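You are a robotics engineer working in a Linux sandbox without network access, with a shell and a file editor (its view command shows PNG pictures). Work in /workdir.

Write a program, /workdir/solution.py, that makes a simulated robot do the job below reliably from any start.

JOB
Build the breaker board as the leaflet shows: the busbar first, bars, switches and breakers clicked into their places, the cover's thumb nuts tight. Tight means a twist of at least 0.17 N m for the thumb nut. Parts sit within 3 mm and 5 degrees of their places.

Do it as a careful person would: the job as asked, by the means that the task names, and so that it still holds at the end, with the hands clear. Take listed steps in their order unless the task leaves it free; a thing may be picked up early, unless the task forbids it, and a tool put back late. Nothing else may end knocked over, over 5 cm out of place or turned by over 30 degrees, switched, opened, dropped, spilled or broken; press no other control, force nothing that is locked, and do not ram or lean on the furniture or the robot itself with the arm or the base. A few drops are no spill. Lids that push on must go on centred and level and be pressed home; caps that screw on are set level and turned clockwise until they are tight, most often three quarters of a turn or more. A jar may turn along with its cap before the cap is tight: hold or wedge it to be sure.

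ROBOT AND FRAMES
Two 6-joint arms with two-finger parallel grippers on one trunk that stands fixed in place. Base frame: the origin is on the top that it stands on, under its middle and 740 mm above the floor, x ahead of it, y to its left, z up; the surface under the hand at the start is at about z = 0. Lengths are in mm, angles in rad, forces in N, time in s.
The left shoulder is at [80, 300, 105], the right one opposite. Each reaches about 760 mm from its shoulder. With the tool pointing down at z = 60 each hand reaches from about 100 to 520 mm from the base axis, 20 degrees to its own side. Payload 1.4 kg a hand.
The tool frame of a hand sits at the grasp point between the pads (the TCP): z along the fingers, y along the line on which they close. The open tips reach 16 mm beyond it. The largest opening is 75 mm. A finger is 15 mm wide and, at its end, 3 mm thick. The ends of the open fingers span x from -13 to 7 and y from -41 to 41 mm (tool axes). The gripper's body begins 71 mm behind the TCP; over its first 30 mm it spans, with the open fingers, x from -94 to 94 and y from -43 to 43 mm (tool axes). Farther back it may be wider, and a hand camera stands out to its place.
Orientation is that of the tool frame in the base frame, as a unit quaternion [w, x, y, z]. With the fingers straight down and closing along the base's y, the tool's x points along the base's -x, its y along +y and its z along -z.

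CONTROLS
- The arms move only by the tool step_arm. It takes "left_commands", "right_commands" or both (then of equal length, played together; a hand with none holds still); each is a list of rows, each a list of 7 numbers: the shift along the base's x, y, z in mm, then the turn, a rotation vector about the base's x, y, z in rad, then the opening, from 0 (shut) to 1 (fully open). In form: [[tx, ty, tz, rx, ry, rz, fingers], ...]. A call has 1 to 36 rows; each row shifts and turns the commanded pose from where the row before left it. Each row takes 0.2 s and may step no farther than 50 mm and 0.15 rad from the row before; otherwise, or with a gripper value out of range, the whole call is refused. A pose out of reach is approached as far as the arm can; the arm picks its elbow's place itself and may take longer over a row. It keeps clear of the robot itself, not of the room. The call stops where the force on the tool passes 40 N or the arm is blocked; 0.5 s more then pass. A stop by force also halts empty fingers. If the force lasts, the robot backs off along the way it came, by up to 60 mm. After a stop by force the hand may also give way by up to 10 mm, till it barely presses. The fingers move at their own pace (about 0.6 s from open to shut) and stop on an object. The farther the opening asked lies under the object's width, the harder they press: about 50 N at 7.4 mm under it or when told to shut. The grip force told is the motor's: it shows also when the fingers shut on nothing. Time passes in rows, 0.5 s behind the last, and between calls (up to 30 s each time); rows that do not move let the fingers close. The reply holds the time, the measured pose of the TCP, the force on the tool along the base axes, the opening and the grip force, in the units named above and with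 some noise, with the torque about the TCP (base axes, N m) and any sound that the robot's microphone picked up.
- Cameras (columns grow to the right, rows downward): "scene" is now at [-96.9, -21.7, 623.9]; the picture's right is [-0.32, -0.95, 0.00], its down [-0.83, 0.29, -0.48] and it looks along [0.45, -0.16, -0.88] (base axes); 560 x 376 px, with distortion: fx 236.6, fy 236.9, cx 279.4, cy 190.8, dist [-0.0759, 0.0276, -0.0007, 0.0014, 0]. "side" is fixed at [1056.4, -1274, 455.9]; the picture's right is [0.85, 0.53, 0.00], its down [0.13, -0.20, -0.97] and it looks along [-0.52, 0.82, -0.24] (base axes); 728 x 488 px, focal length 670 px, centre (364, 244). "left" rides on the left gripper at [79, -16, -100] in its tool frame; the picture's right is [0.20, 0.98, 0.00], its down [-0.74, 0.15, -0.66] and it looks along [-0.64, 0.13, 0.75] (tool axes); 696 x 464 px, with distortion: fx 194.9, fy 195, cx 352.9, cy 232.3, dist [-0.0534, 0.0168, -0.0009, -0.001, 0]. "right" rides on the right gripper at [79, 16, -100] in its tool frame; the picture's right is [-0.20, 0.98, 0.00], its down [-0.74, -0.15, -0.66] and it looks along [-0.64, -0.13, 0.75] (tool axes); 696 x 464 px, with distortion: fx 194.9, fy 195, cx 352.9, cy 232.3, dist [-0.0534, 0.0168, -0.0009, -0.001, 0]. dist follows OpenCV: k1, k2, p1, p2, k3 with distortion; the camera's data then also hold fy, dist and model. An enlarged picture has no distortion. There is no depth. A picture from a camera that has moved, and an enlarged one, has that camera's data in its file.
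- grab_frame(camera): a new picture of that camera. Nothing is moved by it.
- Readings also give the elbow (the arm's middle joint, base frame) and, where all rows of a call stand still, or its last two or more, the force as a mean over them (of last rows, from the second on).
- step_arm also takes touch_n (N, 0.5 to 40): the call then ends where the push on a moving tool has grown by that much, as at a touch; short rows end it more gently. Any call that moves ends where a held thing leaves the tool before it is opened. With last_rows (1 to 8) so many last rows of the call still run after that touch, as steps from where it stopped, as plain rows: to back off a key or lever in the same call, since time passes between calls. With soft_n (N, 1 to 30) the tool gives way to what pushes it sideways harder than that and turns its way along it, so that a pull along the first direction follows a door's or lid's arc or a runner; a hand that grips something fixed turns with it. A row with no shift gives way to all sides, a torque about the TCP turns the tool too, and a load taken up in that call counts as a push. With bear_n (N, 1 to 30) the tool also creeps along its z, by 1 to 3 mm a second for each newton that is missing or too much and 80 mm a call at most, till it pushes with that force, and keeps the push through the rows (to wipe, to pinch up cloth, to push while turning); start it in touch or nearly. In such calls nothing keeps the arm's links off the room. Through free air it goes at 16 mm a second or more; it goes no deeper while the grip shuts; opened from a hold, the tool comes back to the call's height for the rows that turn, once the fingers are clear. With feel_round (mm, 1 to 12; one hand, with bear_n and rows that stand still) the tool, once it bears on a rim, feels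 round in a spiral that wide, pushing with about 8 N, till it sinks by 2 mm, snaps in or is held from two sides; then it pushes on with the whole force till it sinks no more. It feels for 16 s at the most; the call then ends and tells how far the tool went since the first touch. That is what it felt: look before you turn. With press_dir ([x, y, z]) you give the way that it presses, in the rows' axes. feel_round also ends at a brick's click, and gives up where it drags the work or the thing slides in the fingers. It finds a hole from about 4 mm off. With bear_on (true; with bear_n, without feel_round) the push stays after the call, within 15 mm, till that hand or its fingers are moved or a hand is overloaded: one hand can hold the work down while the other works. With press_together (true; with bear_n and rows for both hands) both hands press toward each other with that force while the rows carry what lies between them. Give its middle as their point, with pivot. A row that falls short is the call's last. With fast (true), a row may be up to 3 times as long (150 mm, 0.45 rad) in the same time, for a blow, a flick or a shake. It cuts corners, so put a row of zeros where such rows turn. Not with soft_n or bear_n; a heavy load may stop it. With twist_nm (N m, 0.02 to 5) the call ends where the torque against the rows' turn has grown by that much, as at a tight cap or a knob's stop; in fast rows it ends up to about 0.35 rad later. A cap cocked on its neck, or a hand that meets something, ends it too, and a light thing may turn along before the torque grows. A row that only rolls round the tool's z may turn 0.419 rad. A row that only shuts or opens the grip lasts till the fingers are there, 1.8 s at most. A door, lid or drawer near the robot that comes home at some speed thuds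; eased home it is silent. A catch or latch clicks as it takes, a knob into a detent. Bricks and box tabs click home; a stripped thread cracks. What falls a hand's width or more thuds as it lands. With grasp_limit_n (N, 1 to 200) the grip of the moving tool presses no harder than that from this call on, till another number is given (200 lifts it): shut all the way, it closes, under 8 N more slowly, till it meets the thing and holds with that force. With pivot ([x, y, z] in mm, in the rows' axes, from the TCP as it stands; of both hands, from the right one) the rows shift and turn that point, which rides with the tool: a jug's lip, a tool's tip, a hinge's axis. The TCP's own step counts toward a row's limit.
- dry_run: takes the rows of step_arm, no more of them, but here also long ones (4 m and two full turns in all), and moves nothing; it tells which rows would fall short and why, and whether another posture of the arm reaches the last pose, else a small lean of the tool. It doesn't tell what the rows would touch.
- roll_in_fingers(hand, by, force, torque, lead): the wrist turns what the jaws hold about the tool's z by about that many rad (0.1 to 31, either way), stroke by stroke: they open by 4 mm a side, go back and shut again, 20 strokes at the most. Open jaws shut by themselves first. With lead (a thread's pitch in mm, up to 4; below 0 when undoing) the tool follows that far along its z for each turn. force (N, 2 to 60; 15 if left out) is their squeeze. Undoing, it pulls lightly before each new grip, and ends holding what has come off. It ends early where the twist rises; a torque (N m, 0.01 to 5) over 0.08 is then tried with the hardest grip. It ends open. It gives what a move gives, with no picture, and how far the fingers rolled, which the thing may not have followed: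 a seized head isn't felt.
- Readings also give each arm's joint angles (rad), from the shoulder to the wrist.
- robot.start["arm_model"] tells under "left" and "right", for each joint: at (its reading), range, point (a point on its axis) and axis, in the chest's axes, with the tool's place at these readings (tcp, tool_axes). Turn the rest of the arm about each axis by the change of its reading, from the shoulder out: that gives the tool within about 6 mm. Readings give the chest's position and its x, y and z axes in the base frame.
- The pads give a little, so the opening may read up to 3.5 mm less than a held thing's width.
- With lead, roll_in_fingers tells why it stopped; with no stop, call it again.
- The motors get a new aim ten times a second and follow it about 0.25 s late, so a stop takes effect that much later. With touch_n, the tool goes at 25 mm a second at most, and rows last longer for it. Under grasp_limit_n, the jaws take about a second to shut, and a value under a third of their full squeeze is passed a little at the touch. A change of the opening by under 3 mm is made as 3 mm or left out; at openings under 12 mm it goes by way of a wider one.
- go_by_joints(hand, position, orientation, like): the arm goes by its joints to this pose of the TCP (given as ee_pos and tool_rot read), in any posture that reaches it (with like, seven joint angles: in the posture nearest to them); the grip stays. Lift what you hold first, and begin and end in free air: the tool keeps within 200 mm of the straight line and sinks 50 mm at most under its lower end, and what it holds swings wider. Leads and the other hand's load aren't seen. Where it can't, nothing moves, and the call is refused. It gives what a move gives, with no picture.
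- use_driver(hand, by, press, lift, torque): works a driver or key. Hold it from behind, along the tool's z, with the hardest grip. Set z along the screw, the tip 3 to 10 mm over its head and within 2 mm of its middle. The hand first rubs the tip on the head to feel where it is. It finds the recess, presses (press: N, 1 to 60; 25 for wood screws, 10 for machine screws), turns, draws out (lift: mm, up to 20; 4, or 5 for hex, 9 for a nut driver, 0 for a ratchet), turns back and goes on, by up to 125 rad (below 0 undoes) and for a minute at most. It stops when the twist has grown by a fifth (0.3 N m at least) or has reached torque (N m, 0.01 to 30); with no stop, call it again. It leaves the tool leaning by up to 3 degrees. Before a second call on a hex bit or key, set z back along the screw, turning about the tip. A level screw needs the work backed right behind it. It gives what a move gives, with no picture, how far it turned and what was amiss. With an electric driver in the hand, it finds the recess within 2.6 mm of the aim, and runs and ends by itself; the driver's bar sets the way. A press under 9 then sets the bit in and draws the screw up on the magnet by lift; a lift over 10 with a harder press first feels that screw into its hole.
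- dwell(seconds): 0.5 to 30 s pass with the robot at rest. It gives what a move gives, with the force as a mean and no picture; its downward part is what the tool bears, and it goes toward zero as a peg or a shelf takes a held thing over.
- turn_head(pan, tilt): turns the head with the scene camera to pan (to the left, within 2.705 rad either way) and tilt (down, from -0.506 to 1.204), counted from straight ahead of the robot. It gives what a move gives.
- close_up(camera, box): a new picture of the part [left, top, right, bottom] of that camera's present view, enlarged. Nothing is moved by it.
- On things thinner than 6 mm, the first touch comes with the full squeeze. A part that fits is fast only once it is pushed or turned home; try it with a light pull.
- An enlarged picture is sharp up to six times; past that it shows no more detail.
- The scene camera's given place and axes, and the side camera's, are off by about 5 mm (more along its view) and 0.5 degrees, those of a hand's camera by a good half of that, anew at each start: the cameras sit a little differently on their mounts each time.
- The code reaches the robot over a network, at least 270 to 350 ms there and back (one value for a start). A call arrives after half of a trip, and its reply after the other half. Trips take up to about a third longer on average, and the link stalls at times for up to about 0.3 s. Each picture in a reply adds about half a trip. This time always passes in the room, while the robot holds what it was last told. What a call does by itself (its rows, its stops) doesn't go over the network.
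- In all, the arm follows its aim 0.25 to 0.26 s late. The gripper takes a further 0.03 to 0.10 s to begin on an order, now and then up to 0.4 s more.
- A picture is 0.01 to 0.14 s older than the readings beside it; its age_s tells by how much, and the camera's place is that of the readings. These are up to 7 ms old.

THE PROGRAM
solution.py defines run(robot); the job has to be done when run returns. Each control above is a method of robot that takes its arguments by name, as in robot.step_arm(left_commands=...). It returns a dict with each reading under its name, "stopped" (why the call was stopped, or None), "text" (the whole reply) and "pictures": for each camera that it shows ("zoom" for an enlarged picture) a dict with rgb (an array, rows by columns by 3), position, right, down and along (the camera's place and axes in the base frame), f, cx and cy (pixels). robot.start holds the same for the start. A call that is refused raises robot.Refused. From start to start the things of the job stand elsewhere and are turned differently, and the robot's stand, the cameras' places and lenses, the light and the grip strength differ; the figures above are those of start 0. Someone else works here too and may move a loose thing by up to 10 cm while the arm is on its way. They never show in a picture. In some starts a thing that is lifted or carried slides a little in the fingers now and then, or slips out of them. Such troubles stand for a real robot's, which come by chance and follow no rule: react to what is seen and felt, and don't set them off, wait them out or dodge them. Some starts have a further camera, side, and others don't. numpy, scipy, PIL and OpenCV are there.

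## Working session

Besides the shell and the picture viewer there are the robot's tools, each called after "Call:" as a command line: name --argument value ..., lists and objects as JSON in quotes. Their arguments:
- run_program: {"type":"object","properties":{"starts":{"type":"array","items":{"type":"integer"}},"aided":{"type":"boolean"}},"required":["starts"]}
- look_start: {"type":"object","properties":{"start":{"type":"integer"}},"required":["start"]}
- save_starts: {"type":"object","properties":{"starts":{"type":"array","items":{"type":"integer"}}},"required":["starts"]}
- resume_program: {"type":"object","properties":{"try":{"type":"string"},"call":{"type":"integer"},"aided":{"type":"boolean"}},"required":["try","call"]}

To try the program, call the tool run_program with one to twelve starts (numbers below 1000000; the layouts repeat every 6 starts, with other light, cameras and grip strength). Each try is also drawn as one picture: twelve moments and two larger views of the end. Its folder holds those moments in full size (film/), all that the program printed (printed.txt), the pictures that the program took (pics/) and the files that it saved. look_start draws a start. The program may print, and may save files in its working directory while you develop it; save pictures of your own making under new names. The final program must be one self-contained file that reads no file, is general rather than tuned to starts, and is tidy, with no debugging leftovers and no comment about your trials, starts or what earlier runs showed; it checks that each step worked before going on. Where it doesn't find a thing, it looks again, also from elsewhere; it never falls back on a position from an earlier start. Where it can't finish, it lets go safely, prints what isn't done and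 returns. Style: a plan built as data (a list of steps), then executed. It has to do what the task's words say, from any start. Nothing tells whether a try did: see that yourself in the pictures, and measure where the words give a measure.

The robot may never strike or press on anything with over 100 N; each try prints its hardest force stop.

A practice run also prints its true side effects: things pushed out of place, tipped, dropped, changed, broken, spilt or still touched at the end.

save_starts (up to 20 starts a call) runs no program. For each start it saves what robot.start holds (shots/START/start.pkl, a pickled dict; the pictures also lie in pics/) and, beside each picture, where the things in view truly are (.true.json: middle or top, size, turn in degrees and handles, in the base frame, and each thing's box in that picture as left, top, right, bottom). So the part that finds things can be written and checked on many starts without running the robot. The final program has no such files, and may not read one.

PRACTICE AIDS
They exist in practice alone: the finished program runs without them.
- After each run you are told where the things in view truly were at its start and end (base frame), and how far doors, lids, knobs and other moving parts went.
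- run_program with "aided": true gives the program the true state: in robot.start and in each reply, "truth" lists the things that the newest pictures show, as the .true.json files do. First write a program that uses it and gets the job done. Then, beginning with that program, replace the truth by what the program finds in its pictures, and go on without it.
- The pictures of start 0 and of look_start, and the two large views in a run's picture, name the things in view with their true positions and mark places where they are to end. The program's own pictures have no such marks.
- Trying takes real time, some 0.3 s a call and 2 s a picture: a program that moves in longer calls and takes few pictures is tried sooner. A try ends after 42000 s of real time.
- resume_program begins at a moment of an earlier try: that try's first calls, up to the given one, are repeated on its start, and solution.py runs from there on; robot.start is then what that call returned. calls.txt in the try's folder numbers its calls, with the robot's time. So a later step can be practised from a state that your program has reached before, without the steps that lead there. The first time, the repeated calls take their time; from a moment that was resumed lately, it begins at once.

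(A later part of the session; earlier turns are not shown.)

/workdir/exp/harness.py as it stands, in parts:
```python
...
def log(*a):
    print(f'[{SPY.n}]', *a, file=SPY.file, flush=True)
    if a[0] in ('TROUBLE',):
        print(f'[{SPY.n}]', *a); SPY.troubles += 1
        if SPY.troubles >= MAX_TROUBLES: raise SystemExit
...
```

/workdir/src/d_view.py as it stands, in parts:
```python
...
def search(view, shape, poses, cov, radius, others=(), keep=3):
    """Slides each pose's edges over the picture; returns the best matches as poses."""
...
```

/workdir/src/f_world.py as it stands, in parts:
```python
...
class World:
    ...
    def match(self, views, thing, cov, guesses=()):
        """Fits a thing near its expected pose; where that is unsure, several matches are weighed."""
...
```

Call:
run_program --starts '[30,31,32,33,34,35,36,37,38,39,40,41]' --aided true

```text
start 30: the program ran to its end; ended at 3095 s after 1885 calls; force stops 3, the hardest at 43 N; side effects: none; picture: runs/028_start30/film.png
truly, at the start (base frame, mm): comb busbar middle [437.0, -408.0, 10.0], turned -21.0 degrees; breaker board cover middle [661.0, -305.0, 41.0], turned -43.0 degrees; blue neutral bar middle [491.0, -336.0, 10.0], turned -57.0 degrees; green earth bar middle [594.0, -419.0, 10.0], turned -34.0 degrees; black main switch middle [326.0, 147.0, 37.0], turned -11.0 degrees; orange safety switch middle [213.0, -238.0, 37.0], turned -66.0 degrees; red breaker middle [219.0, -54.0, 37.0], turned -54.0 degrees; yellow breaker middle [360.0, 1.0, 37.0], turned -58.0 degrees; yellow breaker middle [123.0, 44.0, 37.0], turned -71.0 degrees; blue breaker middle [126.0, -107.0, 37.0], turned -72.0 degrees; blue breaker middle [220.0, 194.0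, 37.0], turned -43.0 degrees; green breaker middle [335.0, 50.0, 37.0], turned -49.0 degrees; thumb nut middle [300.0, -280.0, 9.0], turned -62.0 degrees; thumb nut middle [367.0, -284.0, 9.0], turned -48.0 degrees; torch middle [297.0, 410.0, 22.0], turned -25.0 degrees; leaflet middle [639.0, 34.0, 133.0], turned -44.0 degrees
truly, at the end (base frame, mm): comb busbar middle [385.0, -182.0, 14.0], turned -45.0 degrees; breaker board cover middle [411.0, -155.0, 55.0], turned -45.0 degrees; blue neutral bar middle [421.0, -76.0, 28.0], turned -45.0 degrees; green earth bar middle [489.0, -144.0, 28.0], turned -45.0 degrees; black main switch middle [359.0, -105.0, 62.0], turned -45.0 degrees; orange safety switch middle [385.0, -130.0, 62.0], turned -45.0 degrees; red breaker middle [404.0, -149.0, 62.0], turned -45.0 degrees; yellow breaker middle [429.0, -174.0, 62.0], turned -45.0 degrees; yellow breaker middle [416.0, -162.0, 62.0], turned -45.0 degrees; blue breaker middle [442.0, -187.0, 62.0], turned -45.0 degrees; blue breaker middle [455.0, -200.0, 62.0], turned -45.0 degrees; green breaker middle [468.0, -213.0, 62.0], turned -45.0 degrees; thumb nut middle [294.0, -127.0, 86.0], turned -62.0 degrees; thumb nut middle [526.0, -184.0, 86.0], turned -166.0 degrees; torch middle [297.0, 410.0, 22.0], turned -25.0 degrees; leaflet middle [639.0, 34.0, 133.0], turned -44.0 degrees
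[293] TROUBLE the blue neutral bar does not go in
[675] TROUBLE the green earth bar does not go in
[810] TROUBLE the arm was stopped on its way
[1502] TROUBLE the arm was stopped on its way
[1504] TROUBLE the arm was stopped on its way
why None
calls 1885 pics 582 sim 3095s real 3145s cpu 238s built 14

start 31: the program ran to its end; ended at 1679 s after 1005 calls; force stops 0; side effects: none; picture: runs/028_start31/film.png
truly, at the start (base frame, mm): comb busbar middle [339.0, -476.0, 10.0], turned -59.0 degrees; breaker board cover middle [636.0, -340.0, 41.0], turned -42.0 degrees; blue neutral bar middle [468.0, -399.0, 10.0], turned -45.0 degrees; green earth bar middle [534.0, -513.0, 10.0], turned -39.0 degrees; black main switch middle [251.0, 72.0, 37.0], turned -30.0 degrees; orange safety switch middle [128.0, -158.0, 37.0], turned -37.0 degrees; red breaker middle [36.0, -86.0, 37.0], turned -53.0 degrees; yellow breaker middle [200.0, -57.0, 37.0], turned -27.0 degrees; yellow breaker middle [59.0, 113.0, 37.0], turned -73.0 degrees; blue breaker middle [240.0, -100.0, 37.0], turned -28.0 degrees; blue breaker middle [111.0, -2.0, 37.0], turned -29.0 degrees; green breaker middle [184.0, 124.0, 37.0], turned -67.0 degrees; thumb nut middle [266.0, -270.0, 9.0], turned -37.0 degrees; thumb nut middle [320.0, -323.0, 9.0], turned -39.0 degrees; torch middle [262.0, 375.0, 22.0], turned -25.0 degrees; leaflet middle [648.0, -26.0, 133.0], turned -46.0 degrees
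truly, at the end (base frame, mm): comb busbar middle [349.0, -218.0, 14.0], turned -45.0 degrees; breaker board cover middle [375.0, -190.0, 55.0], turned -45.0 degrees; blue neutral bar middle [386.0, -112.0, 28.0], turned -45.0 degrees; green earth bar middle [454.0, -180.0, 28.0], turned -45.0 degrees; black main switch middle [324.0, -140.0, 62.0], turned -45.0 degrees; orange safety switch middle [349.0, -165.0, 62.0], turned -45.0 degrees; red breaker middle [368.0, -185.0, 62.0], turned -45.0 degrees; yellow breaker middle [381.0, -197.0, 62.0], turned -45.0 degrees; yellow breaker middle [394.0, -210.0, 62.0], turned -45.0 degrees; blue breaker middle [419.0, -235.0, 62.0], turned -45.0 degrees; blue breaker middle [407.0, -223.0, 62.0], turned -45.0 degrees; green breaker middle [432.0, -248.0, 62.0], turned -45.0 degrees; thumb nut middle [259.0, -163.0, 86.0], turned -119.0 degrees; thumb nut middle [491.0, -219.0, 86.0], turned -157.0 degrees; torch middle [262.0, 375.0, 22.0], turned -25.0 degrees; leaflet middle [648.0, -26.0, 133.0], turned -46.0 degrees
why None
calls 1005 pics 319 sim 1679s real 1704s cpu 112s built 14

start 32: the program ran to its end; ended at 2087 s after 1266 calls; force stops 0; side effects: none; picture: runs/028_start32/film.png
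truly, at the start (base frame, mm): comb busbar middle [376.0, -443.0, 10.0], turned -40.0 degrees; breaker board cover middle [665.0, -325.0, 41.0], turned -51.0 degrees; blue neutral bar middle [430.0, -337.0, 10.0], turned -37.0 degrees; green earth bar middle [556.0, -447.0, 10.0], turned -52.0 degrees; black main switch middle [261.0, 43.0, 37.0], turned -41.0 degrees; orange safety switch middle [213.0, -216.0, 37.0], turned -62.0 degrees; red breaker middle [110.0, 21.0, 37.0], turned -65.0 degrees; yellow breaker middle [375.0, 37.0, 37.0], turned -46.0 degrees; yellow breaker middle [58.0, 90.0, 37.0], turned -66.0 degrees; blue breaker middle [153.0, -20.0, 37.0], turned -31.0 degrees; blue breaker middle [278.0, 195.0, 37.0], turned -63.0 degrees; green breaker middle [354.0, 105.0, 37.0], turned -45.0 degrees; thumb nut middle [288.0, -248.0, 9.0], turned -64.0 degrees; thumb nut middle [353.0, -311.0, 9.0], turned -60.0 degrees; torch middle [297.0, 410.0, 22.0], turned -25.0 degrees; leaflet middle [638.0, 48.0, 133.0], turned -46.0 degrees
truly, at the end (base frame, mm): comb busbar middle [384.0, -181.0, 14.0], turned -45.0 degrees; breaker board cover middle [411.0, -155.0, 55.0], turned -45.0 degrees; blue neutral bar middle [421.0, -76.0, 28.0], turned -45.0 degrees; green earth bar middle [489.0, -144.0, 28.0], turned -45.0 degrees; black main switch middle [359.0, -105.0, 62.0], turned -45.0 degrees; orange safety switch middle [385.0, -130.0, 62.0], turned -45.0 degrees; red breaker middle [404.0, -149.0, 62.0], turned -45.0 degrees; yellow breaker middle [416.0, -162.0, 62.0], turned -46.0 degrees; yellow breaker middle [429.0, -175.0, 62.0], turned -45.0 degrees; blue breaker middle [442.0, -187.0, 62.0], turned -45.0 degrees; blue breaker middle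 [455.0, -200.0, 62.0], turned -45.0 degrees; green breaker middle [467.0, -213.0, 62.0], turned -45.0 degrees; thumb nut middle [294.0, -127.0, 86.0], turned -60.0 degrees; thumb nut middle [526.0, -184.0, 86.0], turned -134.0 degrees; torch middle [297.0, 410.0, 22.0], turned -25.0 degrees; leaflet middle [638.0, 48.0, 133.0], turned -46.0 degrees
[743] TROUBLE the cover cannot be grasped
[758] TROUBLE the arm was stopped on its way
why None
calls 1266 pics 419 sim 2086s real 2157s cpu 158s built 14

start 33: the program ran to its end; ended at 1458 s after 969 calls; force stops 1, the hardest at 41 N; side effects: none; picture: runs/028_start33/film.png
truly, at the start (base frame, mm): comb busbar middle [418.0, -408.0, 10.0], turned -59.0 degrees; breaker board cover middle [700.0, -302.0, 41.0], turned -52.0 degrees; blue neutral bar middle [506.0, -327.0, 10.0], turned -72.0 degrees; green earth bar middle [575.0, -491.0, 10.0], turned -14.0 degrees; black main switch middle [353.0, 155.0, 37.0], turned -73.0 degrees; orange safety switch middle [176.0, -94.0, 37.0], turned -67.0 degrees; red breaker middle [133.0, 23.0, 37.0], turned -64.0 degrees; yellow breaker middle [402.0, 74.0, 37.0], turned -40.0 degrees; yellow breaker middle [84.0, -78.0, 37.0], turned -41.0 degrees; blue breaker middle [240.0, 24.0, 37.0], turned -28.0 degrees; blue breaker middle [120.0, 130.0, 37.0], turned -67.0 degrees; green breaker middle [202.0, 101.0, 37.0], turned -59.0 degrees; thumb nut middle [259.0, -195.0, 9.0], turned -23.0 degrees; thumb nut middle [280.0, -247.0, 9.0], turned -27.0 degrees; torch middle [297.0, 410.0, 22.0], turned -25.0 degrees; leaflet middle [656.0, 61.0, 133.0], turned -46.0 degrees
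truly, at the end (base frame, mm): comb busbar middle [384.0, -182.0, 14.0], turned -45.0 degrees; breaker board cover middle [700.0, -302.0, 41.0], turned -52.0 degrees; blue neutral bar middle [421.0, -76.0, 28.0], turned -45.0 degrees; green earth bar middle [489.0, -144.0, 28.0], turned -45.0 degrees; black main switch middle [359.0, -105.0, 62.0], turned -45.0 degrees; orange safety switch middle [385.0, -130.0, 62.0], turned -45.0 degrees; red breaker middle [404.0, -149.0, 62.0], turned -45.0 degrees; yellow breaker middle [429.0, -175.0, 62.0], turned -45.0 degrees; yellow breaker middle [416.0, -162.0, 62.0], turned -45.0 degrees; blue breaker middle [441.0, -187.0, 62.0], turned -45.0 degrees; blue breaker middle [455.0, -200.0, 62.0], turned -45.0 degrees; green breaker middle [202.0, 101.0, 37.0], turned -59.0 degrees; thumb nut middle [259.0, -195.0, 9.0], turned -23.0 degrees; thumb nut middle [280.0, -247.0, 9.0], turned -27.0 degrees; torch middle [297.0, 410.0, 22.0], turned -25.0 degrees; leaflet middle [656.0, 61.0, 133.0], turned -46.0 degrees
[112] TROUBLE the green earth bar is not where it was
[360] TROUBLE the green earth bar does not go in
[933] TROUBLE it is out of reach
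[947] TROUBLE it is out of reach
[958] TROUBLE it is out of reach
[969] TROUBLE it is out of reach
calls 969 pics 367 sim 1453s real 1588s cpu 161s built 10

start 34: the program ran to its end; ended at 2051 s after 1185 calls; force stops 1, the hardest at 43 N; side effects: none; picture: runs/028_start34/film.png
truly, at the start (base frame, mm): comb busbar middle [410.0, -455.0, 10.0], turned -76.0 degrees; breaker board cover middle [675.0, -326.0, 41.0], turned -45.0 degrees; blue neutral bar middle [496.0, -322.0, 10.0], turned -52.0 degrees; green earth bar middle [567.0, -396.0, 10.0], turned -73.0 degrees; black main switch middle [302.0, 95.0, 37.0], turned -63.0 degrees; orange safety switch middle [176.0, -131.0, 37.0], turned -34.0 degrees; red breaker middle [117.0, 18.0, 37.0], turned -65.0 degrees; yellow breaker middle [347.0, 23.0, 37.0], turned -73.0 degrees; yellow breaker middle [67.0, 110.0, 37.0], turned -11.0 degrees; blue breaker middle [97.0, -111.0, 37.0], turned -46.0 degrees; blue breaker middle [166.0, -4.0, 37.0], turned -43.0 degrees; green breaker middle [213.0, 140.0, 37.0], turned -41.0 degrees; thumb nut middle [275.0, -78.0, 9.0], turned -57.0 degrees; thumb nut middle [297.0, -233.0, 9.0], turned -47.0 degrees; torch middle [297.0, 410.0, 22.0], turned -25.0 degrees; leaflet middle [700.0, -44.0, 133.0], turned -47.0 degrees
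truly, at the end (base frame, mm): comb busbar middle [385.0, -182.0, 14.0], turned -45.0 degrees; breaker board cover middle [411.0, -155.0, 55.0], turned -45.0 degrees; blue neutral bar middle [421.0, -76.0, 28.0], turned -45.0 degrees; green earth bar middle [489.0, -144.0, 28.0], turned -45.0 degrees; black main switch middle [359.0, -105.0, 62.0], turned -46.0 degrees; orange safety switch middle [385.0, -130.0, 62.0], turned -45.0 degrees; red breaker middle [404.0, -149.0, 62.0], turned -45.0 degrees; yellow breaker middle [416.0, -162.0, 62.0], turned -45.0 degrees; yellow breaker middle [429.0, -174.0, 62.0], turned -45.0 degrees; blue breaker middle [455.0, -200.0, 62.0], turned -45.0 degrees; blue breaker middle [442.0, -187.0, 62.0], turned -44.0 degrees; green breaker middle [467.0, -213.0, 62.0], turned -44.0 degrees; thumb nut middle [526.0, -184.0, 86.0], turned -38.0 degrees; thumb nut middle [294.0, -127.0, 86.0], turned -33.0 degrees; torch middle [297.0, 410.0, 22.0], turned -25.0 degrees
[235] TROUBLE it is out of reach
[801] TROUBLE the cover is not where it was
[917] TROUBLE the thumb nut is not where it was
[1069] TROUBLE the board is not seen from the hand
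why None
calls 1185 pics 408 sim 2050s real 2119s cpu 172s built 14

start 35: the program ran to its end; ended at 1076 s after 651 calls; force stops 1, the hardest at 41 N; side effects: sb red2 is still touched; sb yellow3 is still touched; picture: runs/028_start35/film.png
truly, at the start (base frame, mm): comb busbar middle [472.0, -414.0, 10.0], turned -22.0 degrees; breaker board cover middle [673.0, -363.0, 41.0], turned -47.0 degrees; blue neutral bar middle [502.0, -354.0, 10.0], turned -45.0 degrees; green earth bar middle [596.0, -449.0, 10.0], turned -49.0 degrees; black main switch middle [388.0, 103.0, 37.0], turned -14.0 degrees; orange safety switch middle [193.0, -221.0, 37.0], turned -75.0 degrees; red breaker middle [133.0, 12.0, 37.0], turned -58.0 degrees; yellow breaker middle [257.0, -43.0, 37.0], turned -45.0 degrees; yellow breaker middle [49.0, 95.0, 37.0], turned -30.0 degrees; blue breaker middle [189.0, -6.0, 37.0], turned -47.0 degrees; blue breaker middle [135.0, 103.0, 37.0], turned -60.0 degrees; green breaker middle [243.0, 146.0, 37.0], turned -74.0 degrees; thumb nut middle [302.0, -237.0, 9.0], turned -45.0 degrees; thumb nut middle [323.0, -296.0, 9.0], turned -54.0 degrees; torch middle [297.0, 410.0, 22.0], turned -25.0 degrees; leaflet middle [739.0, -100.0, 133.0], turned -49.0 degrees
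truly, at the end (base frame, mm): comb busbar middle [385.0, -182.0, 14.0], turned -45.0 degrees; breaker board cover middle [673.0, -363.0, 41.0], turned -47.0 degrees; blue neutral bar middle [421.0, -76.0, 28.0], turned -46.0 degrees; green earth bar middle [489.0, -144.0, 28.0], turned -45.0 degrees; black main switch middle [359.0, -105.0, 62.0], turned -45.0 degrees; orange safety switch middle [384.0, -130.0, 62.0], turned -45.0 degrees; red breaker middle [403.0, -149.0, 62.0], turned -45.0 degrees; yellow breaker middle [417.0, -162.0, 62.0], turned -45.0 degrees; yellow breaker middle [49.0, 95.0, 37.0], turned -30.0 degrees; blue breaker middle [189.0, -6.0, 37.0], turned -47.0 degrees; blue breaker middle [135.0, 103.0, 37.0], turned -60.0 degrees; green breaker middle [243.0, 146.0, 37.0], turned -74.0 degrees; thumb nut middle [302.0, -237.0, 9.0], turned -45.0 degrees; thumb nut middle [323.0, -296.0, 9.0], turned -54.0 degrees; torch middle [297.0, 410.0, 22.0], turned -25.0 degrees; leaflet middle [739.0, -100.0, 133.0], turned -49.0 degrees
[123] TROUBLE the arm was stopped on its way
[138] TROUBLE the arm was stopped on its way
[158] TROUBLE out of reach
[175] TROUBLE out of reach
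[208] TROUBLE the green earth bar does not sit well in the fingers
[651] TROUBLE the yellow breaker does not go in
calls 651 pics 239 sim 1075s real 1235s cpu 179s built 6

start 36: the program ran to its end; ended at 524 s after 329 calls; force stops 0; side effects: none; picture: runs/028_start36/film.png
truly, at the start (base frame, mm): comb busbar middle [437.0, -408.0, 10.0], turned -21.0 degrees; breaker board cover middle [661.0, -305.0, 41.0], turned -43.0 degrees; blue neutral bar middle [491.0, -336.0, 10.0], turned -57.0 degrees; green earth bar middle [594.0, -419.0, 10.0], turned -34.0 degrees; black main switch middle [326.0, 147.0, 37.0], turned -11.0 degrees; orange safety switch middle [213.0, -238.0, 37.0], turned -66.0 degrees; red breaker middle [219.0, -54.0, 37.0], turned -54.0 degrees; yellow breaker middle [360.0, 1.0, 37.0], turned -58.0 degrees; yellow breaker middle [123.0, 44.0, 37.0], turned -71.0 degrees; blue breaker middle [126.0, -107.0, 37.0], turned -72.0 degrees; blue breaker middle [220.0, 194.0, 37.0], turned -43.0 degrees; green breaker middle [335.0, 50.0, 37.0], turned -49.0 degrees; thumb nut middle [300.0, -280.0, 9.0], turned -62.0 degrees; thumb nut middle [367.0, -284.0, 9.0], turned -48.0 degrees; torch middle [297.0, 410.0, 22.0], turned -25.0 degrees; leaflet middle [639.0, 34.0, 133.0], turned -44.0 degrees
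truly, at the end (base frame, mm): comb busbar middle [384.0, -182.0, 14.0], turned -45.0 degrees; breaker board cover middle [661.0, -305.0, 41.0], turned -43.0 degrees; blue neutral bar middle [421.0, -76.0, 28.0], turned -45.0 degrees; green earth bar middle [489.0, -144.0, 28.0], turned -45.0 degrees; black main switch middle [359.0, -105.0, 62.0], turned -45.0 degrees; orange safety switch middle [226.0, -234.0, 37.0], turned -66.0 degrees; red breaker middle [219.0, -54.0, 37.0], turned -54.0 degrees; yellow breaker middle [360.0, 1.0, 37.0], turned -58.0 degrees; yellow breaker middle [123.0, 44.0, 37.0], turned -71.0 degrees; blue breaker middle [126.0, -107.0, 37.0], turned -72.0 degrees; blue breaker middle [220.0, 194.0, 37.0], turned -43.0 degrees; green breaker middle [335.0, 50.0, 37.0], turned -49.0 degrees; thumb nut middle [300.0, -280.0, 9.0], turned -62.0 degrees; thumb nut middle [367.0, -284.0, 9.0], turned -48.0 degrees; torch middle [297.0, 410.0, 22.0], turned -25.0 degrees; leaflet middle [639.0, 34.0, 133.0], turned -44.0 degrees
[143] TROUBLE the green earth bar does not sit well in the fingers
[224] TROUBLE the arm was stopped on its way
[326] TROUBLE a part has slipped out of the fingers
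[327] TROUBLE out of reach
[328] TROUBLE out of reach
[329] TROUBLE out of reach
calls 329 pics 133 sim 523s real 683s cpu 92s built 4

start 37: the program ran to its end; ended at 2624 s after 1648 calls; force stops 0; side effects: none; picture: runs/028_start37/film.png
truly, at the start (base frame, mm): comb busbar middle [339.0, -476.0, 10.0], turned -59.0 degrees; breaker board cover middle [636.0, -340.0, 41.0], turned -42.0 degrees; blue neutral bar middle [468.0, -399.0, 10.0], turned -45.0 degrees; green earth bar middle [534.0, -513.0, 10.0], turned -39.0 degrees; black main switch middle [251.0, 72.0, 37.0], turned -30.0 degrees; orange safety switch middle [128.0, -158.0, 37.0], turned -37.0 degrees; red breaker middle [36.0, -86.0, 37.0], turned -53.0 degrees; yellow breaker middle [200.0, -57.0, 37.0], turned -27.0 degrees; yellow breaker middle [59.0, 113.0, 37.0], turned -73.0 degrees; blue breaker middle [240.0, -100.0, 37.0], turned -28.0 degrees; blue breaker middle [111.0, -2.0, 37.0], turned -29.0 degrees; green breaker middle [184.0, 124.0, 37.0], turned -67.0 degrees; thumb nut middle [266.0, -270.0, 9.0], turned -37.0 degrees; thumb nut middle [320.0, -323.0, 9.0], turned -39.0 degrees; torch middle [262.0, 375.0, 22.0], turned -25.0 degrees; leaflet middle [648.0, -26.0, 133.0], turned -46.0 degrees
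truly, at the end (base frame, mm): comb busbar middle [349.0, -217.0, 14.0], turned -45.0 degrees; breaker board cover middle [375.0, -190.0, 55.0], turned -45.0 degrees; blue neutral bar middle [386.0, -112.0, 28.0], turned -45.0 degrees; green earth bar middle [454.0, -180.0, 28.0], turned -45.0 degrees; black main switch middle [324.0, -140.0, 62.0], turned -45.0 degrees; orange safety switch middle [349.0, -165.0, 62.0], turned -45.0 degrees; red breaker middle [368.0, -185.0, 62.0], turned -45.0 degrees; yellow breaker middle [381.0, -197.0, 62.0], turned -45.0 degrees; yellow breaker middle [394.0, -210.0, 62.0], turned -45.0 degrees; blue breaker middle [419.0, -235.0, 62.0], turned -45.0 degrees; blue breaker middle [407.0, -223.0, 62.0], turned -45.0 degrees; green breaker middle [432.0, -248.0, 62.0], turned -45.0 degrees; thumb nut middle [491.0, -219.0, 86.0], turned -179.0 degrees; thumb nut middle [259.0, -163.0, 86.0], turned -162.0 degrees; torch middle [262.0, 375.0, 22.0], turned -25.0 degrees; leaflet middle [648.0, -26.0, 133.0], turned -46.0 degrees
[83] TROUBLE the blue neutral bar is not where it was
[338] TROUBLE the blue neutral bar does not go in
[621] TROUBLE the blue neutral bar does not go in
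[750] TROUBLE the green earth bar is not where it was
why None
calls 1648 pics 539 sim 2624s real 2751s cpu 231s built 14

start 38: the program ran to its end; ended at 1794 s after 1044 calls; force stops 0; side effects: none; picture: runs/028_start38/film.png
truly, at the start (base frame, mm): comb busbar middle [376.0, -443.0, 10.0], turned -40.0 degrees; breaker board cover middle [665.0, -325.0, 41.0], turned -51.0 degrees; blue neutral bar middle [430.0, -337.0, 10.0], turned -37.0 degrees; green earth bar middle [556.0, -447.0, 10.0], turned -52.0 degrees; black main switch middle [261.0, 43.0, 37.0], turned -41.0 degrees; orange safety switch middle [213.0, -216.0, 37.0], turned -62.0 degrees; red breaker middle [110.0, 21.0, 37.0], turned -65.0 degrees; yellow breaker middle [375.0, 37.0, 37.0], turned -46.0 degrees; yellow breaker middle [58.0, 90.0, 37.0], turned -66.0 degrees; blue breaker middle [153.0, -20.0, 37.0], turned -31.0 degrees; blue breaker middle [278.0, 195.0, 37.0], turned -63.0 degrees; green breaker middle [354.0, 105.0, 37.0], turned -45.0 degrees; thumb nut middle [288.0, -248.0, 9.0], turned -64.0 degrees; thumb nut middle [353.0, -311.0, 9.0], turned -60.0 degrees; torch middle [297.0, 410.0, 22.0], turned -25.0 degrees; leaflet middle [638.0, 48.0, 133.0], turned -46.0 degrees
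truly, at the end (base frame, mm): comb busbar middle [379.0, -202.0, 8.0], turned -44.0 degrees; breaker board cover middle [410.0, -155.0, 55.0], turned -45.0 degrees; blue neutral bar middle [421.0, -76.0, 28.0], turned -45.0 degrees; green earth bar middle [489.0, -144.0, 28.0], turned -45.0 degrees; black main switch middle [359.0, -105.0, 62.0], turned -45.0 degrees; orange safety switch middle [385.0, -130.0, 62.0], turned -45.0 degrees; red breaker middle [404.0, -149.0, 62.0], turned -45.0 degrees; yellow breaker middle [416.0, -162.0, 62.0], turned -45.0 degrees; yellow breaker middle [429.0, -175.0, 62.0], turned -45.0 degrees; blue breaker middle [442.0, -187.0, 62.0], turned -45.0 degrees; blue breaker middle [455.0, -200.0, 62.0], turned -45.0 degrees; green breaker middle [467.0, -213.0, 62.0], turned -45.0 degrees; thumb nut middle [526.0, -184.0, 86.0], turned -131.0 degrees; thumb nut middle [294.0, -127.0, 86.0], turned -46.0 degrees; torch middle [297.0, 410.0, 22.0], turned -25.0 degrees; leaflet middle [638.0, 48.0, 133.0], turned -46.0 degrees
why None
calls 1044 pics 342 sim 1794s real 1789s cpu 117s built 14

start 39: the program ran to its end; ended at 1617 s after 961 calls; force stops 0; side effects: none; picture: runs/028_start39/film.png
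truly, at the start (base frame, mm): comb busbar middle [418.0, -408.0, 10.0], turned -59.0 degrees; breaker board cover middle [700.0, -302.0, 41.0], turned -52.0 degrees; blue neutral bar middle [506.0, -327.0, 10.0], turned -72.0 degrees; green earth bar middle [575.0, -491.0, 10.0], turned -14.0 degrees; black main switch middle [353.0, 155.0, 37.0], turned -73.0 degrees; orange safety switch middle [176.0, -94.0, 37.0], turned -67.0 degrees; red breaker middle [133.0, 23.0, 37.0], turned -64.0 degrees; yellow breaker middle [402.0, 74.0, 37.0], turned -40.0 degrees; yellow breaker middle [84.0, -78.0, 37.0], turned -41.0 degrees; blue breaker middle [240.0, 24.0, 37.0], turned -28.0 degrees; blue breaker middle [120.0, 130.0, 37.0], turned -67.0 degrees; green breaker middle [202.0, 101.0, 37.0], turned -59.0 degrees; thumb nut middle [259.0, -195.0, 9.0], turned -23.0 degrees; thumb nut middle [280.0, -247.0, 9.0], turned -27.0 degrees; torch middle [297.0, 410.0, 22.0], turned -25.0 degrees; leaflet middle [656.0, 61.0, 133.0], turned -46.0 degrees
truly, at the end (base frame, mm): comb busbar middle [385.0, -182.0, 14.0], turned -45.0 degrees; breaker board cover middle [700.0, -302.0, 41.0], turned -52.0 degrees; blue neutral bar middle [421.0, -76.0, 28.0], turned -45.0 degrees; green earth bar middle [489.0, -144.0, 28.0], turned -45.0 degrees; black main switch middle [359.0, -105.0, 62.0], turned -45.0 degrees; orange safety switch middle [385.0, -130.0, 62.0], turned -45.0 degrees; red breaker middle [404.0, -149.0, 62.0], turned -45.0 degrees; yellow breaker middle [429.0, -175.0, 62.0], turned -46.0 degrees; yellow breaker middle [416.0, -162.0, 62.0], turned -46.0 degrees; blue breaker middle [442.0, -187.0, 62.0], turned -46.0 degrees; blue breaker middle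 [455.0, -200.0, 62.0], turned -46.0 degrees; green breaker middle [467.0, -213.0, 62.0], turned -45.0 degrees; thumb nut middle [259.0, -195.0, 9.0], turned -23.0 degrees; thumb nut middle [280.0, -247.0, 9.0], turned -27.0 degrees; torch middle [297.0, 410.0, 22.0], turned -25.0 degrees; leaflet middle [656.0, 61.0, 133.0], turned -46.0 degrees
[131] TROUBLE the green earth bar is not where it was
[213] TROUBLE the arm was stopped on its way
[438] TROUBLE it is out of reach
[928] TROUBLE out of reach
[943] TROUBLE the arm was stopped on its way
[961] TROUBLE out of reach
calls 961 pics 362 sim 1615s real 1664s cpu 162s built 11

start 40: the program ran to its end; ended at 639 s after 420 calls; force stops 0; side effects: sb main0 is still touched; picture: runs/028_start40/film.png
truly, at the start (base frame, mm): comb busbar middle [410.0, -455.0, 10.0], turned -76.0 degrees; breaker board cover middle [675.0, -326.0, 41.0], turned -45.0 degrees; blue neutral bar middle [496.0, -322.0, 10.0], turned -52.0 degrees; green earth bar middle [567.0, -396.0, 10.0], turned -73.0 degrees; black main switch middle [302.0, 95.0, 37.0], turned -63.0 degrees; orange safety switch middle [176.0, -131.0, 37.0], turned -34.0 degrees; red breaker middle [117.0, 18.0, 37.0], turned -65.0 degrees; yellow breaker middle [347.0, 23.0, 37.0], turned -73.0 degrees; yellow breaker middle [67.0, 110.0, 37.0], turned -11.0 degrees; blue breaker middle [97.0, -111.0, 37.0], turned -46.0 degrees; blue breaker middle [166.0, -4.0, 37.0], turned -43.0 degrees; green breaker middle [213.0, 140.0, 37.0], turned -41.0 degrees; thumb nut middle [275.0, -78.0, 9.0], turned -57.0 degrees; thumb nut middle [297.0, -233.0, 9.0], turned -47.0 degrees; torch middle [297.0, 410.0, 22.0], turned -25.0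 degrees; leaflet middle [700.0, -44.0, 133.0], turned -47.0 degrees
truly, at the end (base frame, mm): comb busbar middle [385.0, -182.0, 14.0], turned -45.0 degrees; breaker board cover middle [675.0, -326.0, 41.0], turned -45.0 degrees; blue neutral bar middle [421.0, -76.0, 28.0], turned -45.0 degrees; green earth bar middle [489.0, -144.0, 28.0], turned -45.0 degrees; black main switch middle [304.0, 102.0, 58.0], turned -67.0 degrees; orange safety switch middle [176.0, -131.0, 37.0], turned -34.0 degrees; red breaker middle [117.0, 18.0, 37.0], turned -65.0 degrees; yellow breaker middle [347.0, 23.0, 37.0], turned -73.0 degrees; yellow breaker middle [67.0, 110.0, 37.0], turned -11.0 degrees; blue breaker middle [97.0, -111.0, 37.0], turned -46.0 degrees; blue breaker middle [166.0, -4.0, 37.0], turned -43.0 degrees; green breaker middle [213.0, 140.0, 37.0], turned -41.0 degrees; thumb nut middle [275.0, -78.0, 9.0], turned -57.0 degrees; thumb nut middle [297.0, -233.0, 9.0], turned -47.0 degrees; torch middle [297.0, 410.0, 22.0], turned -25.0 degrees; leaflet middle [700.0, -44.0, 133.0], turned -47.0 degrees
[238] TROUBLE it is out of reach
[273] TROUBLE it is out of reach
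[309] TROUBLE it is out of reach
[347] TROUBLE it is out of reach
[382] TROUBLE it is out of reach
[420] TROUBLE it is out of reach
calls 420 pics 193 sim 638s real 817s cpu 143s built 3

start 41: the program ran to its end; ended at 1955 s after 1246 calls; force stops 3, the hardest at 43 N; side effects: none; picture: runs/028_start41/film.png
truly, at the start (base frame, mm): comb busbar middle [472.0, -414.0, 10.0], turned -22.0 degrees; breaker board cover middle [673.0, -363.0, 41.0], turned -47.0 degrees; blue neutral bar middle [502.0, -354.0, 10.0], turned -45.0 degrees; green earth bar middle [596.0, -449.0, 10.0], turned -49.0 degrees; black main switch middle [388.0, 103.0, 37.0], turned -14.0 degrees; orange safety switch middle [193.0, -221.0, 37.0], turned -75.0 degrees; red breaker middle [133.0, 12.0, 37.0], turned -58.0 degrees; yellow breaker middle [257.0, -43.0, 37.0], turned -45.0 degrees; yellow breaker middle [49.0, 95.0, 37.0], turned -30.0 degrees; blue breaker middle [189.0, -6.0, 37.0], turned -47.0 degrees; blue breaker middle [135.0, 103.0, 37.0], turned -60.0 degrees; green breaker middle [243.0, 146.0, 37.0], turned -74.0 degrees; thumb nut middle [302.0, -237.0, 9.0], turned -45.0 degrees; thumb nut middle [323.0, -296.0, 9.0], turned -54.0 degrees; torch middle [297.0, 410.0, 22.0], turned -25.0 degrees; leaflet middle [739.0, -100.0, 133.0], turned -49.0 degrees
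truly, at the end (base frame, mm): comb busbar middle [385.0, -182.0, 14.0], turned -45.0 degrees; breaker board cover middle [673.0, -363.0, 41.0], turned -47.0 degrees; blue neutral bar middle [421.0, -76.0, 28.0], turned -45.0 degrees; green earth bar middle [489.0, -144.0, 28.0], turned -45.0 degrees; black main switch middle [359.0, -105.0, 62.0], turned -45.0 degrees; orange safety switch middle [385.0, -130.0, 62.0], turned -45.0 degrees; red breaker middle [404.0, -149.0, 62.0], turned -45.0 degrees; yellow breaker middle [416.0, -162.0, 62.0], turned -46.0 degrees; yellow breaker middle [429.0, -175.0, 62.0], turned -45.0 degrees; blue breaker middle [442.0, -187.0, 62.0], turned -45.0 degrees; blue breaker middle [454.0, -200.0, 62.0], turned -46.0 degrees; green breaker middle [467.0, -213.0, 64.0], turned -46.0 degrees; thumb nut middle [302.0, -237.0, 9.0], turned -45.0 degrees; thumb nut middle [323.0, -296.0, 9.0], turned -54.0 degrees; torch middle [297.0, 410.0, 22.0], turned -25.0 degrees; leaflet middle [739.0, -100.0, 133.0], turned -49.0 degrees
[119] TROUBLE the green earth bar is not where it was
[152] TROUBLE the green earth bar does not sit well in the fingers
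[313] TROUBLE out of reach
[353] TROUBLE the arm was stopped on its way
[790] TROUBLE the yellow breaker does not go in
[1246] TROUBLE it is out of reach
calls 1246 pics 418 sim 1954s real 2089s cpu 206s built 11
```

```bash
cd /workdir && cat > lg <<'E'
#!/usr/bin/env python3
# lg run start from to [pattern to drop]
import sys,re,glob
f=glob.glob(f'/workdir/runs/{sys.argv[1]}_start{sys.argv[2]}/log.txt')[0]; a,b=int(sys.argv[3]),int(sys.argv[4]); drop=sys.argv[5] if len(sys.argv)>5 else 'truth|find'
n=0
for l in open(f):
    m=re.match(r'\[(\d+)\]',l); n=int(m[1]) if m else n
    if a<=n<=b and not re.search(drop,l): print(re.sub(r'\[ ','[',re.sub(r'\s+',' ',l))[:170])
E
chmod +x lg; for s in 30 33 35 37 41; do echo == $s; grep "MOVE\|TROUBLE" runs/028_start$s/log.txt | sed 's/  */ /g' | cut -c1-120 | head -14; done
```

```text
== 30
[18] MOVE busbar [ 430.5 -405.4] right cost 0.0 tip [-3. 0. 4.] tilt 10 lean 0 w 7 direct
[66] MOVE blue neutral bar [ 482.6 -333.9] right cost 3.1 tip [-3. 0. 5.] tilt 12 lean 0 w 12 direct
[293] TROUBLE the blue neutral bar does not go in
[317] MOVE blue neutral bar [227. 38.2] right cost 0.0 tip [-3. 0. 5.] tilt 12 lean 0 w 12 direct
[363] MOVE green earth bar [ 583.8 -416.1] right cost 8.2 tip [-26. 0. 5.] tilt 18 lean 0 w 12 [ 520. -410.]
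[394] MOVE green earth bar [ 520.7 -412.1] right cost 0.0 tip [-3. 0. 5.] tilt 12 lean 0 w 12 direct
[675] TROUBLE the green earth bar does not go in
[699] MOVE green earth bar [ 460.6 -346.5] right cost 0.0 tip [-3. 0. 5.] tilt 12 lean 0 w 12 direct
[793] MOVE black main switch [319.9 142.5] left cost 3.5 tip [-2. 0. 50.] tilt 20 lean 0 w 45 direct
[810] TROUBLE the arm was stopped on its way
[834] MOVE black main switch [255.1 71.1] right cost 1.5 tip [-2. 0. 50.] tilt 0 lean 0 w 45 direct
[880] MOVE orange safety switch [ 209.5 -239.1] right cost 0.0 tip [-2. 0. 50.] tilt 6 lean 0 w 45 direct
[931] MOVE red breaker [214.6 -56.8] right cost 0.0 tip [-2. 0. 50.] tilt 6 lean 0 w 45 direct
[969] MOVE yellow breaker [119.2 40.6] left cost 2.0 tip [-2. 0. 50.] tilt 6 lean 0 w 45 [130. 40.]
== 33
[18] MOVE busbar [ 423.8 -406.4] right cost 0.0 tip [-3. 0. 4.] tilt 10 lean 0 w 7 direct
[67] MOVE blue neutral bar [ 512.8 -326. ] right cost 0.0 tip [-3. 0. 5.] tilt 12 lean 0 w 12 direct
[109] MOVE green earth bar [ 582.8 -491.2] right cost 3.0 tip [-3. 0. 5.] tilt 24 lean 0 w 12 direct
[112] TROUBLE the green earth bar is not where it was
[126] MOVE green earth bar [ 582.8 -491.1] right cost 6.0 tip [-3. 0. 5.] tilt 24 lean 0 w 12 direct
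[360] TROUBLE the green earth bar does not go in
[384] MOVE green earth bar [ 491.9 -319.3] right cost 0.0 tip [-3. 0. 5.] tilt 12 lean 0 w 12 direct
[428] MOVE black main switch [357.5 159.8] left cost 3.5 tip [-2. 0. 50.] tilt 20 lean 0 w 45 direct
[470] MOVE orange safety switch [179.9 -90.4] left cost 2.1 tip [-2. 0. 50.] tilt 6 lean 0 w 45 [ 190. -110.]
[495] MOVE orange safety switch [ 189. -110.3] right cost 0.1 tip [-2. 0. 50.] tilt 6 lean 0 w 45 direct
[546] MOVE red breaker [136.3 26.7] left cost 2.4 tip [-2. 0. 50.] tilt 6 lean 0 w 45 [130. 40.]
[570] MOVE red breaker [128.7 39.3] right cost 0.4 tip [-2. 0. 50.] tilt 6 lean 0 w 45 direct
[612] MOVE yellow breaker [ 86.1 -75.6] right cost 2.5 tip [ 2. 0. 50.] tilt 6 lean 0 w 45 [100. -80.]
[633] MOVE yellow breaker [100.7 -80.8] right cost 1.1 tip [-2. 0. 50.] tilt 6 lean 0 w 45 direct
== 35
[18] MOVE busbar [ 467.5 -407. ] right cost 0.0 tip [-3. 0. 4.] tilt 10 lean 0 w 7 direct
[78] MOVE blue neutral bar [ 501.1 -348.3] right cost 3.2 tip [-3. 0. 5.] tilt 24 lean 0 w 12 direct
[122] MOVE green earth bar [ 590.3 -441.7] right cost 11.6 tip [-26. 0. 7.] tilt 17 lean 12 w 12 [ 490. -440.]
[123] TROUBLE the arm was stopped on its way
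[137] MOVE green earth bar [ 590.3 -441.6] right cost 14.0 tip [-26. 0. 7.] tilt 17 lean 12 w 12 [ 490. -440.]
[138] TROUBLE the arm was stopped on its way
[152] MOVE green earth bar [ 590.3 -441.7] right cost 17.0 tip [-26. 0. 7.] tilt 17 lean 12 w 12 [ 490. -440.]
[158] TROUBLE out of reach
[172] MOVE green earth bar [ 590.3 -441.7] right cost 19.9 tip [-26. 0. 7.] tilt 17 lean 12 w 12 [ 490. -440.]
[175] TROUBLE out of reach
[189] MOVE green earth bar [ 590.3 -441.7] right cost 20.7 tip [-26. 0. 7.] tilt 37 lean 22 w 12 [ 490. -440.]
[208] TROUBLE the green earth bar does not sit well in the fingers
[235] MOVE green earth bar [ 522.2 -407.3] right cost 1.3 tip [-3. 0. 5.] tilt 12 lean 0 w 12 direct
[328] MOVE black main switch [386.2 107.1] left cost 3.5 tip [-2. 0. 50.] tilt 20 lean 0 w 45 direct
== 37
[18] MOVE busbar [ 329.2 -484.6] right cost 0.0 tip [-3. 0. 4.] tilt 10 lean 0 w 7 direct
[80] MOVE blue neutral bar [ 459. -407.6] right cost 0.0 tip [-3. 0. 5.] tilt 12 lean 0 w 12 direct
[83] TROUBLE the blue neutral bar is not where it was
[97] MOVE blue neutral bar [ 441.9 -468.4] right cost 0.0 tip [-3. 0. 5.] tilt 12 lean 0 w 12 direct
[338] TROUBLE the blue neutral bar does not go in
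[363] MOVE blue neutral bar [433.4 -54.8] right cost 0.0 tip [-3. 0. 5.] tilt 12 lean 0 w 12 direct
[621] TROUBLE the blue neutral bar does not go in
[645] MOVE blue neutral bar [433.7 -53. ] right cost 0.0 tip [-3. 0. 5.] tilt 12 lean 0 w 12 direct
[744] MOVE green earth bar [ 524.8 -523.1] right cost 0.0 tip [-3. 0. 5.] tilt 12 lean 0 w 12 direct
[750] TROUBLE the green earth bar is not where it was
[764] MOVE green earth bar [ 524.8 -523.1] right cost 4.5 tip [-3. 0. 5.] tilt 18 lean 0 w 12 direct
[876] MOVE black main switch [243.7 68.4] right cost 2.4 tip [-2. 0. 50.] tilt 6 lean 0 w 45 direct
[918] MOVE orange safety switch [ 119. -162.6] right cost 0.0 tip [-2. 0. 50.] tilt 6 lean 0 w 45 direct
[966] MOVE red breaker [ 27. -88.5] right cost 3.3 tip [ 0. 0. 46.] tilt 6 lean 0 w 17 [ 70. -110.]
== 41
[18] MOVE busbar [ 471.8 -418.2] right cost 0.0 tip [-3. 0. 4.] tilt 10 lean 0 w 7 direct
[73] MOVE blue neutral bar [ 502.9 -357.7] right cost 2.4 tip [-3. 0. 5.] tilt 18 lean 0 w 12 direct
[116] MOVE green earth bar [ 596.8 -454. ] right cost 15.1 tip [-26. 0. 7.] tilt 22 lean 12 w 12 [ 490. -440.]
[119] TROUBLE the green earth bar is not where it was
[133] MOVE green earth bar [ 596.8 -454. ] right cost 16.7 tip [-3. 0. 7.] tilt 22 lean 12 w 12 [ 490. -440.]
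[152] TROUBLE the green earth bar does not sit well in the fingers
[175] MOVE green earth bar [ 518.3 -413.4] right cost 0.3 tip [-3. 0. 5.] tilt 12 lean 0 w 12 direct
[313] TROUBLE out of reach
[339] MOVE green earth bar [ 462.9 -348.7] right cost 0.0 tip [-3. 0. 5.] tilt 12 lean 0 w 12 direct
[353] TROUBLE the arm was stopped on its way
[377] MOVE green earth bar [ 429.1 -349.9] right cost 0.0 tip [-3. 0. 5.] tilt 12 lean 0 w 12 direct
[443] MOVE black main switch [387.1 98.5] left cost 3.5 tip [-2. 0. 50.] tilt 20 lean 0 w 45 direct
[504] MOVE orange safety switch [ 192.7 -224.5] right cost 0.3 tip [-2. 0. 50.] tilt 6 lean 0 w 45 direct
[564] MOVE red breaker [131.9 7.9] left cost 2.9 tip [-2. 0. 50.] tilt 6 lean 0 w 45 [100. -50.]
```

```bash
cd /workdir && ./lg 028 30 66 170 | cut -c1-120 | head -70; cat show.py
```

```text
[66] match board [(0.72, 1130)] [-0.6 0.9 1.1 0.1 0. 0.2] 
[66] match busbar [(0.33, 646)] [1. -0.2 -0.3 0.7 -0.1 -0.1] 
[66] seated busbar [1. -0.2 -0.3 0.7 -0.1 -0.1] 
[66] STEP 1 blue neutral bar t=112 
[66] MOVE blue neutral bar [482.6 -333.9] right cost 3.1 tip [-3. 0. 5.] tilt 12 lean 0 w 12 direct 
[66] travel right [474. -321. 65.] height 95 spare 1.0 margins [2. 22.] 
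[69] match blue neutral bar [(0.36, 837)] [3.3 1.2 3.7 -0. -0. -0.6] 
[69] match cover [(0.5, 271)] [-3.4 -2.6 1.6 0. 0.3 0.6] 
[72] match blue neutral bar [(0.31, 959)] [0.4 0.2 -1.8 0.3 -0.1 -0.2] 
[73] at grasp [1. -0.1 -0. 0. 0.1 -0.1] [1.1 0.2 1. ] 
[77] match blue neutral bar [(0.4, 685)] [0.4 0.2 -1. -0.3 -0.3 -0.1] 
[77] in hand [1.1 0.1 -0.6 -0.3 -0.4 -0.2] 10.9 
[77] travel right [407. -72. 69.] height 120 spare 1.0 margins [18. 22.] 
[80] match board [(0.65, 1119)] [-0.6 -2.2 0.2 -0.4 0.6 -0.3] 
[80] match blue neutral bar [(0.33, 685)] [-0.2 0. -0.1 0.2 0.1 0. ] 
[83] match board [(0.64, 1024)] [0. 0.3 -0.9 0. 0.3 -0.1] 
[83] match blue neutral bar [(0.34, 691)] [0. -0. -0. 0. 0. -0.1] 
[93] lined True [0.1 0.4 7.5 0.6 0.4 -0.1] 
[95] match board [(0.64, 962)] [0.1 0.5 0.9 0.1 0.1 -0.1] 
[95] match blue neutral bar [(0.33, 693)] [-0.1 -0.1 0.1 -0.3 -0. 0.1] 
[105] lined True [0.2 1. 8.3 0.4 0.6 0.3] 
[109] match board [(0.65, 968)] [-0.1 -0.6 -1. -0.2 0.2 -0.1] 
[109] match blue neutral bar [(0.32, 690)] [0.3 -0. -0.2 0. -0.1 -0. ] 
[109] dipped [-0. -0.1 3.4 -0.3 0.5 0.3] [-0.8 0.1 4.2] 
[112] match board [(0.65, 984)] [0.3 0.6 1. 0.1 -0. -0.1] 
[112] match blue neutral bar [(0.33, 691)] [-0.1 0.1 0.1 0.2 0. 0. ] 
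[120] lined True [0.2 0.6 7.4 0. 0.3 -0.2] 
[122] match board [(0.65, 975)] [-1.4 -0.2 -0. -0. 0.3 0. ] 
[122] match blue neutral bar [(0.33, 689)] [-0.2 -0. 0.1 -0.2 -0. -0. ] 
[132] lined False [0.4 0.4 7.8 -0.3 0.2 -0.2] 
[136] match board [(0.64, 978)] [0.4 -0.8 -0.9 -0.2 0.1 -0.1] 
[136] match blue neutral bar [(0.33, 687)] [0.1 -0.1 -0.1 -0.1 -0.1 0. ] 
[136] dipped [-0.2 -0.1 3.4 -1. 0.5 -0.2] [-1.8 -0.6 4.6] 
[139] match board [(0.64, 984)] [0.7 1. 0.8 0.2 0. 0. ] 
[139] match blue neutral bar [(0.33, 690)] [-0.1 0.1 0. 0.2 0. -0.1] 
[146] lined True [0.3 1.6 8.7 0.6 0.2 0. ] 
[148] match board [(0.64, 1023)] [-0.7 -0.8 -0.4 -0.1 0.1 0. ] 
[148] match blue neutral bar [(0.34, 692)] [-0. -0.1 0.1 -0.4 -0.2 0.1] 
[153] lined True [0.4 1.9 9. 0.1 0.3 0.3] 
[157] match board [(0.65, 1002)] [0.4 -0.1 -0.5 -0.1 0.1 -0.1] 
[157] match blue neutral bar [(0.33, 698)] [0. -0.1 0. -0.2 -0.2 -0. ] 
[157] dipped [0.4 1.4 5.8 -0.5 -0. 0.3] [-3.7 -1.7 6.5] 
[160] match board [(0.64, 1005)] [0.7 0.3 1.1 0.1 0. -0.1] 
[160] match blue neutral bar [(0.32, 691)] [-0.1 0.1 0.1 0.3 0. -0. ] 
[170] lined False [0.3 -0. 8.2 -0.6 0.2 0.1] 
exec(open('/workdir/dev.py').read())
import sys
# show.py run cols k n[:i,j] ...
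D=Dump(sys.argv[1]); ims=[]
for a in sys.argv[4:]:
    n,_,w=a.partition(':'); ims+=D.overlay(int(n),[int(x) for x in w.split(',')] if w else None,float(sys.argv[3]))
mont(ims,'/workdir/pics/t.png',int(sys.argv[2]))
```

```bash
cd /workdir && cat > stats.py <<'E'
import sys,re,glob,collections
import numpy as np
run=sys.argv[1]; kinds=sys.argv[2:]
for f in sorted(glob.glob(f'runs/{run}_start*/log.txt')):
    out=[]; cur=None
    for l in open(f):
        m=re.match(r'\[(\d+)\] +(.*)',l)
        if not m: continue
        n,t=int(m[1]),m[2]
        if t.startswith('MOVE'):
            cur=any(k in t.split('[')[0] for k in kinds) and 'direct' in t
            if cur: out.append(f"\n   {n} {t[5:11]}:")
        elif cur:
            v=lambda: [float(x) for x in re.findall(r'-?\d+\.\d*',t)]
            if t.startswith('dipped'): a=v(); out.append(f'({a[0]:.1f} {a[1]:.1f} {a[2]:.1f})')
            elif 'heard' in t: out.append(re.search(r"heard: ([^']*)",t)[1].upper())
            elif t.startswith('press '): 
                if out[-1][0]=='p': out.pop()
                out.append('p'+t.split()[1])
            elif t.startswith('TROUBLE'): out.append('T'); cur=False
    print(f.split('/')[1][-2:],' '.join(out))
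E
python3 stats.py 028 'neutral' 'earth' | cut -c1-230
```

```text
30 
   66 blue n: (-0.0 -0.1 3.4) (-0.2 -0.1 3.4) (0.4 1.4 5.8) (-0.7 -0.2 3.7) (1.4 1.2 5.6) (-0.8 0.0 3.4) (1.2 1.7 5.8) (-0.6 -0.5 3.5) (1.9 -1.2 5.4) (-1.3 1.8 5.9) T 
   317 blue n: (-0.3 0.2 3.1) p25 SNAP p30 
   394 green : (-0.8 0.6 3.7) (-0.3 0.6 6.8) (-1.4 1.0 4.2) (0.5 0.4 6.5) (1.4 0.5 6.1) (-0.5 0.3 3.8) (1.1 0.1 5.5) (-0.8 -1.2 5.8) (1.5 0.4 6.7) (-1.0 -0.1 4.5) T 
   699 green : (0.1 -2.6 5.4) (-0.6 0.4 3.6) (0.0 -0.2 2.9) p10 SNAP p15
31 
   78 blue n: (-0.6 0.0 3.1) p10 SNAP p15 
   124 green : (-0.9 0.0 3.8) (-0.8 0.1 3.2) p15 SNAP p20
32 
   99 blue n: (-0.1 -0.2 2.8) p15 SNAP p20 
   153 green : (0.2 0.6 5.7) (0.0 0.2 2.6) p15 SNAP p20
33 
   67 blue n: (-0.4 0.1 2.7) p10 SNAP p15 
   109 green : T 
   126 green : (-0.5 0.5 3.4) (-0.9 0.2 3.7) (0.5 0.8 4.6) (0.1 -0.2 3.6) (-0.8 0.0 3.9) (-0.2 -0.6 3.7) (2.3 0.5 4.4) (-0.7 -0.0 3.7) (1.1 -0.9 4.8) (-0.8 -0.1 3.9) T 
   384 green : (-0.4 -0.6 2.9) p25 SNAP p30
34 
   74 blue n: (-0.2 -0.5 2.4) p15 SNAP p20 
   147 green : (-0.8 0.1 3.3) (-0.8 0.0 2.9) p15 SNAP p20
35 
   78 blue n: (0.4 0.3 2.4) p15 SNAP p20 
   235 green : (-0.7 0.4 3.9) (-0.2 -1.7 5.6) (-0.7 -0.1 3.2) p25 SNAP p30
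36 
   83 blue n: (0.8 -0.3 2.2) p15 SNAP p20 
   168 green : (-0.4 -0.1 3.0) p15 SNAP p20
37 
   80 blue n: T 
   97 blue n: (-0.7 0.0 3.4) (-1.2 0.1 4.0) (-0.0 1.4 5.9) (1.2 -0.2 5.9) (0.8 0.6 5.8) (-0.8 -0.2 3.5) (1.1 1.8 6.0) (-1.0 -0.0 3.5) (2.2 -0.8 5.7) (-0.8 1.3 6.1) T 
   363 blue n: (-0.8 0.1 3.6) (0.4 1.1 5.9) (0.4 1.6 5.9) (-1.0 -0.1 3.7) (1.1 0.4 6.0) (-0.8 -0.3 3.3) (1.1 1.3 5.9) (-0.9 -0.2 3.5) (1.3 -0.7 5.8) (-1.3 1.7 6.3) T 
   645 blue n: (-0.7 -0.0 3.4) (-1.1 0.1 3.9) (0.3 1.6 5.8) (-0.7 -0.5 3.0) p25 SNAP p30 
   744 green : T 
   764 green : (-1.0 0.9 3.7) (-1.6 0.8 4.1) (-0.3 1.4 6.3) (-0.3 0.2 2.9) p25 SNAP p30
38 
   67 blue n: (-0.5 -0.2 3.2) p15 SNAP p20 
   111 green : (-0.3 -0.1 3.2) p25 SNAP p30
39 
   74 blue n: (0.4 -0.2 2.5) p25 SNAP p30 
   128 green : T 
   145 green : (1.5 -0.3 1.4) p15 SNAP p20
40 
   76 blue n: (0.4 -0.5 2.4) p10 SNAP p15 
   155 green : (-0.8 0.2 3.3) (-0.6 0.2 2.8) p15 SNAP p20
41 
   73 blue n: (-0.6 0.4 3.4) p25 SNAP p30 
   175 green : (-1.1 0.8 3.9) (0.7 0.3 6.3) (-0.0 0.9 5.3) (0.9 -1.1 6.3) (1.7 0.4 5.4) T 
   339 green : T 
   377 green : (-0.5 0.1 3.2) (0.5 -0.2 2.9) p20 SNAP p25
```

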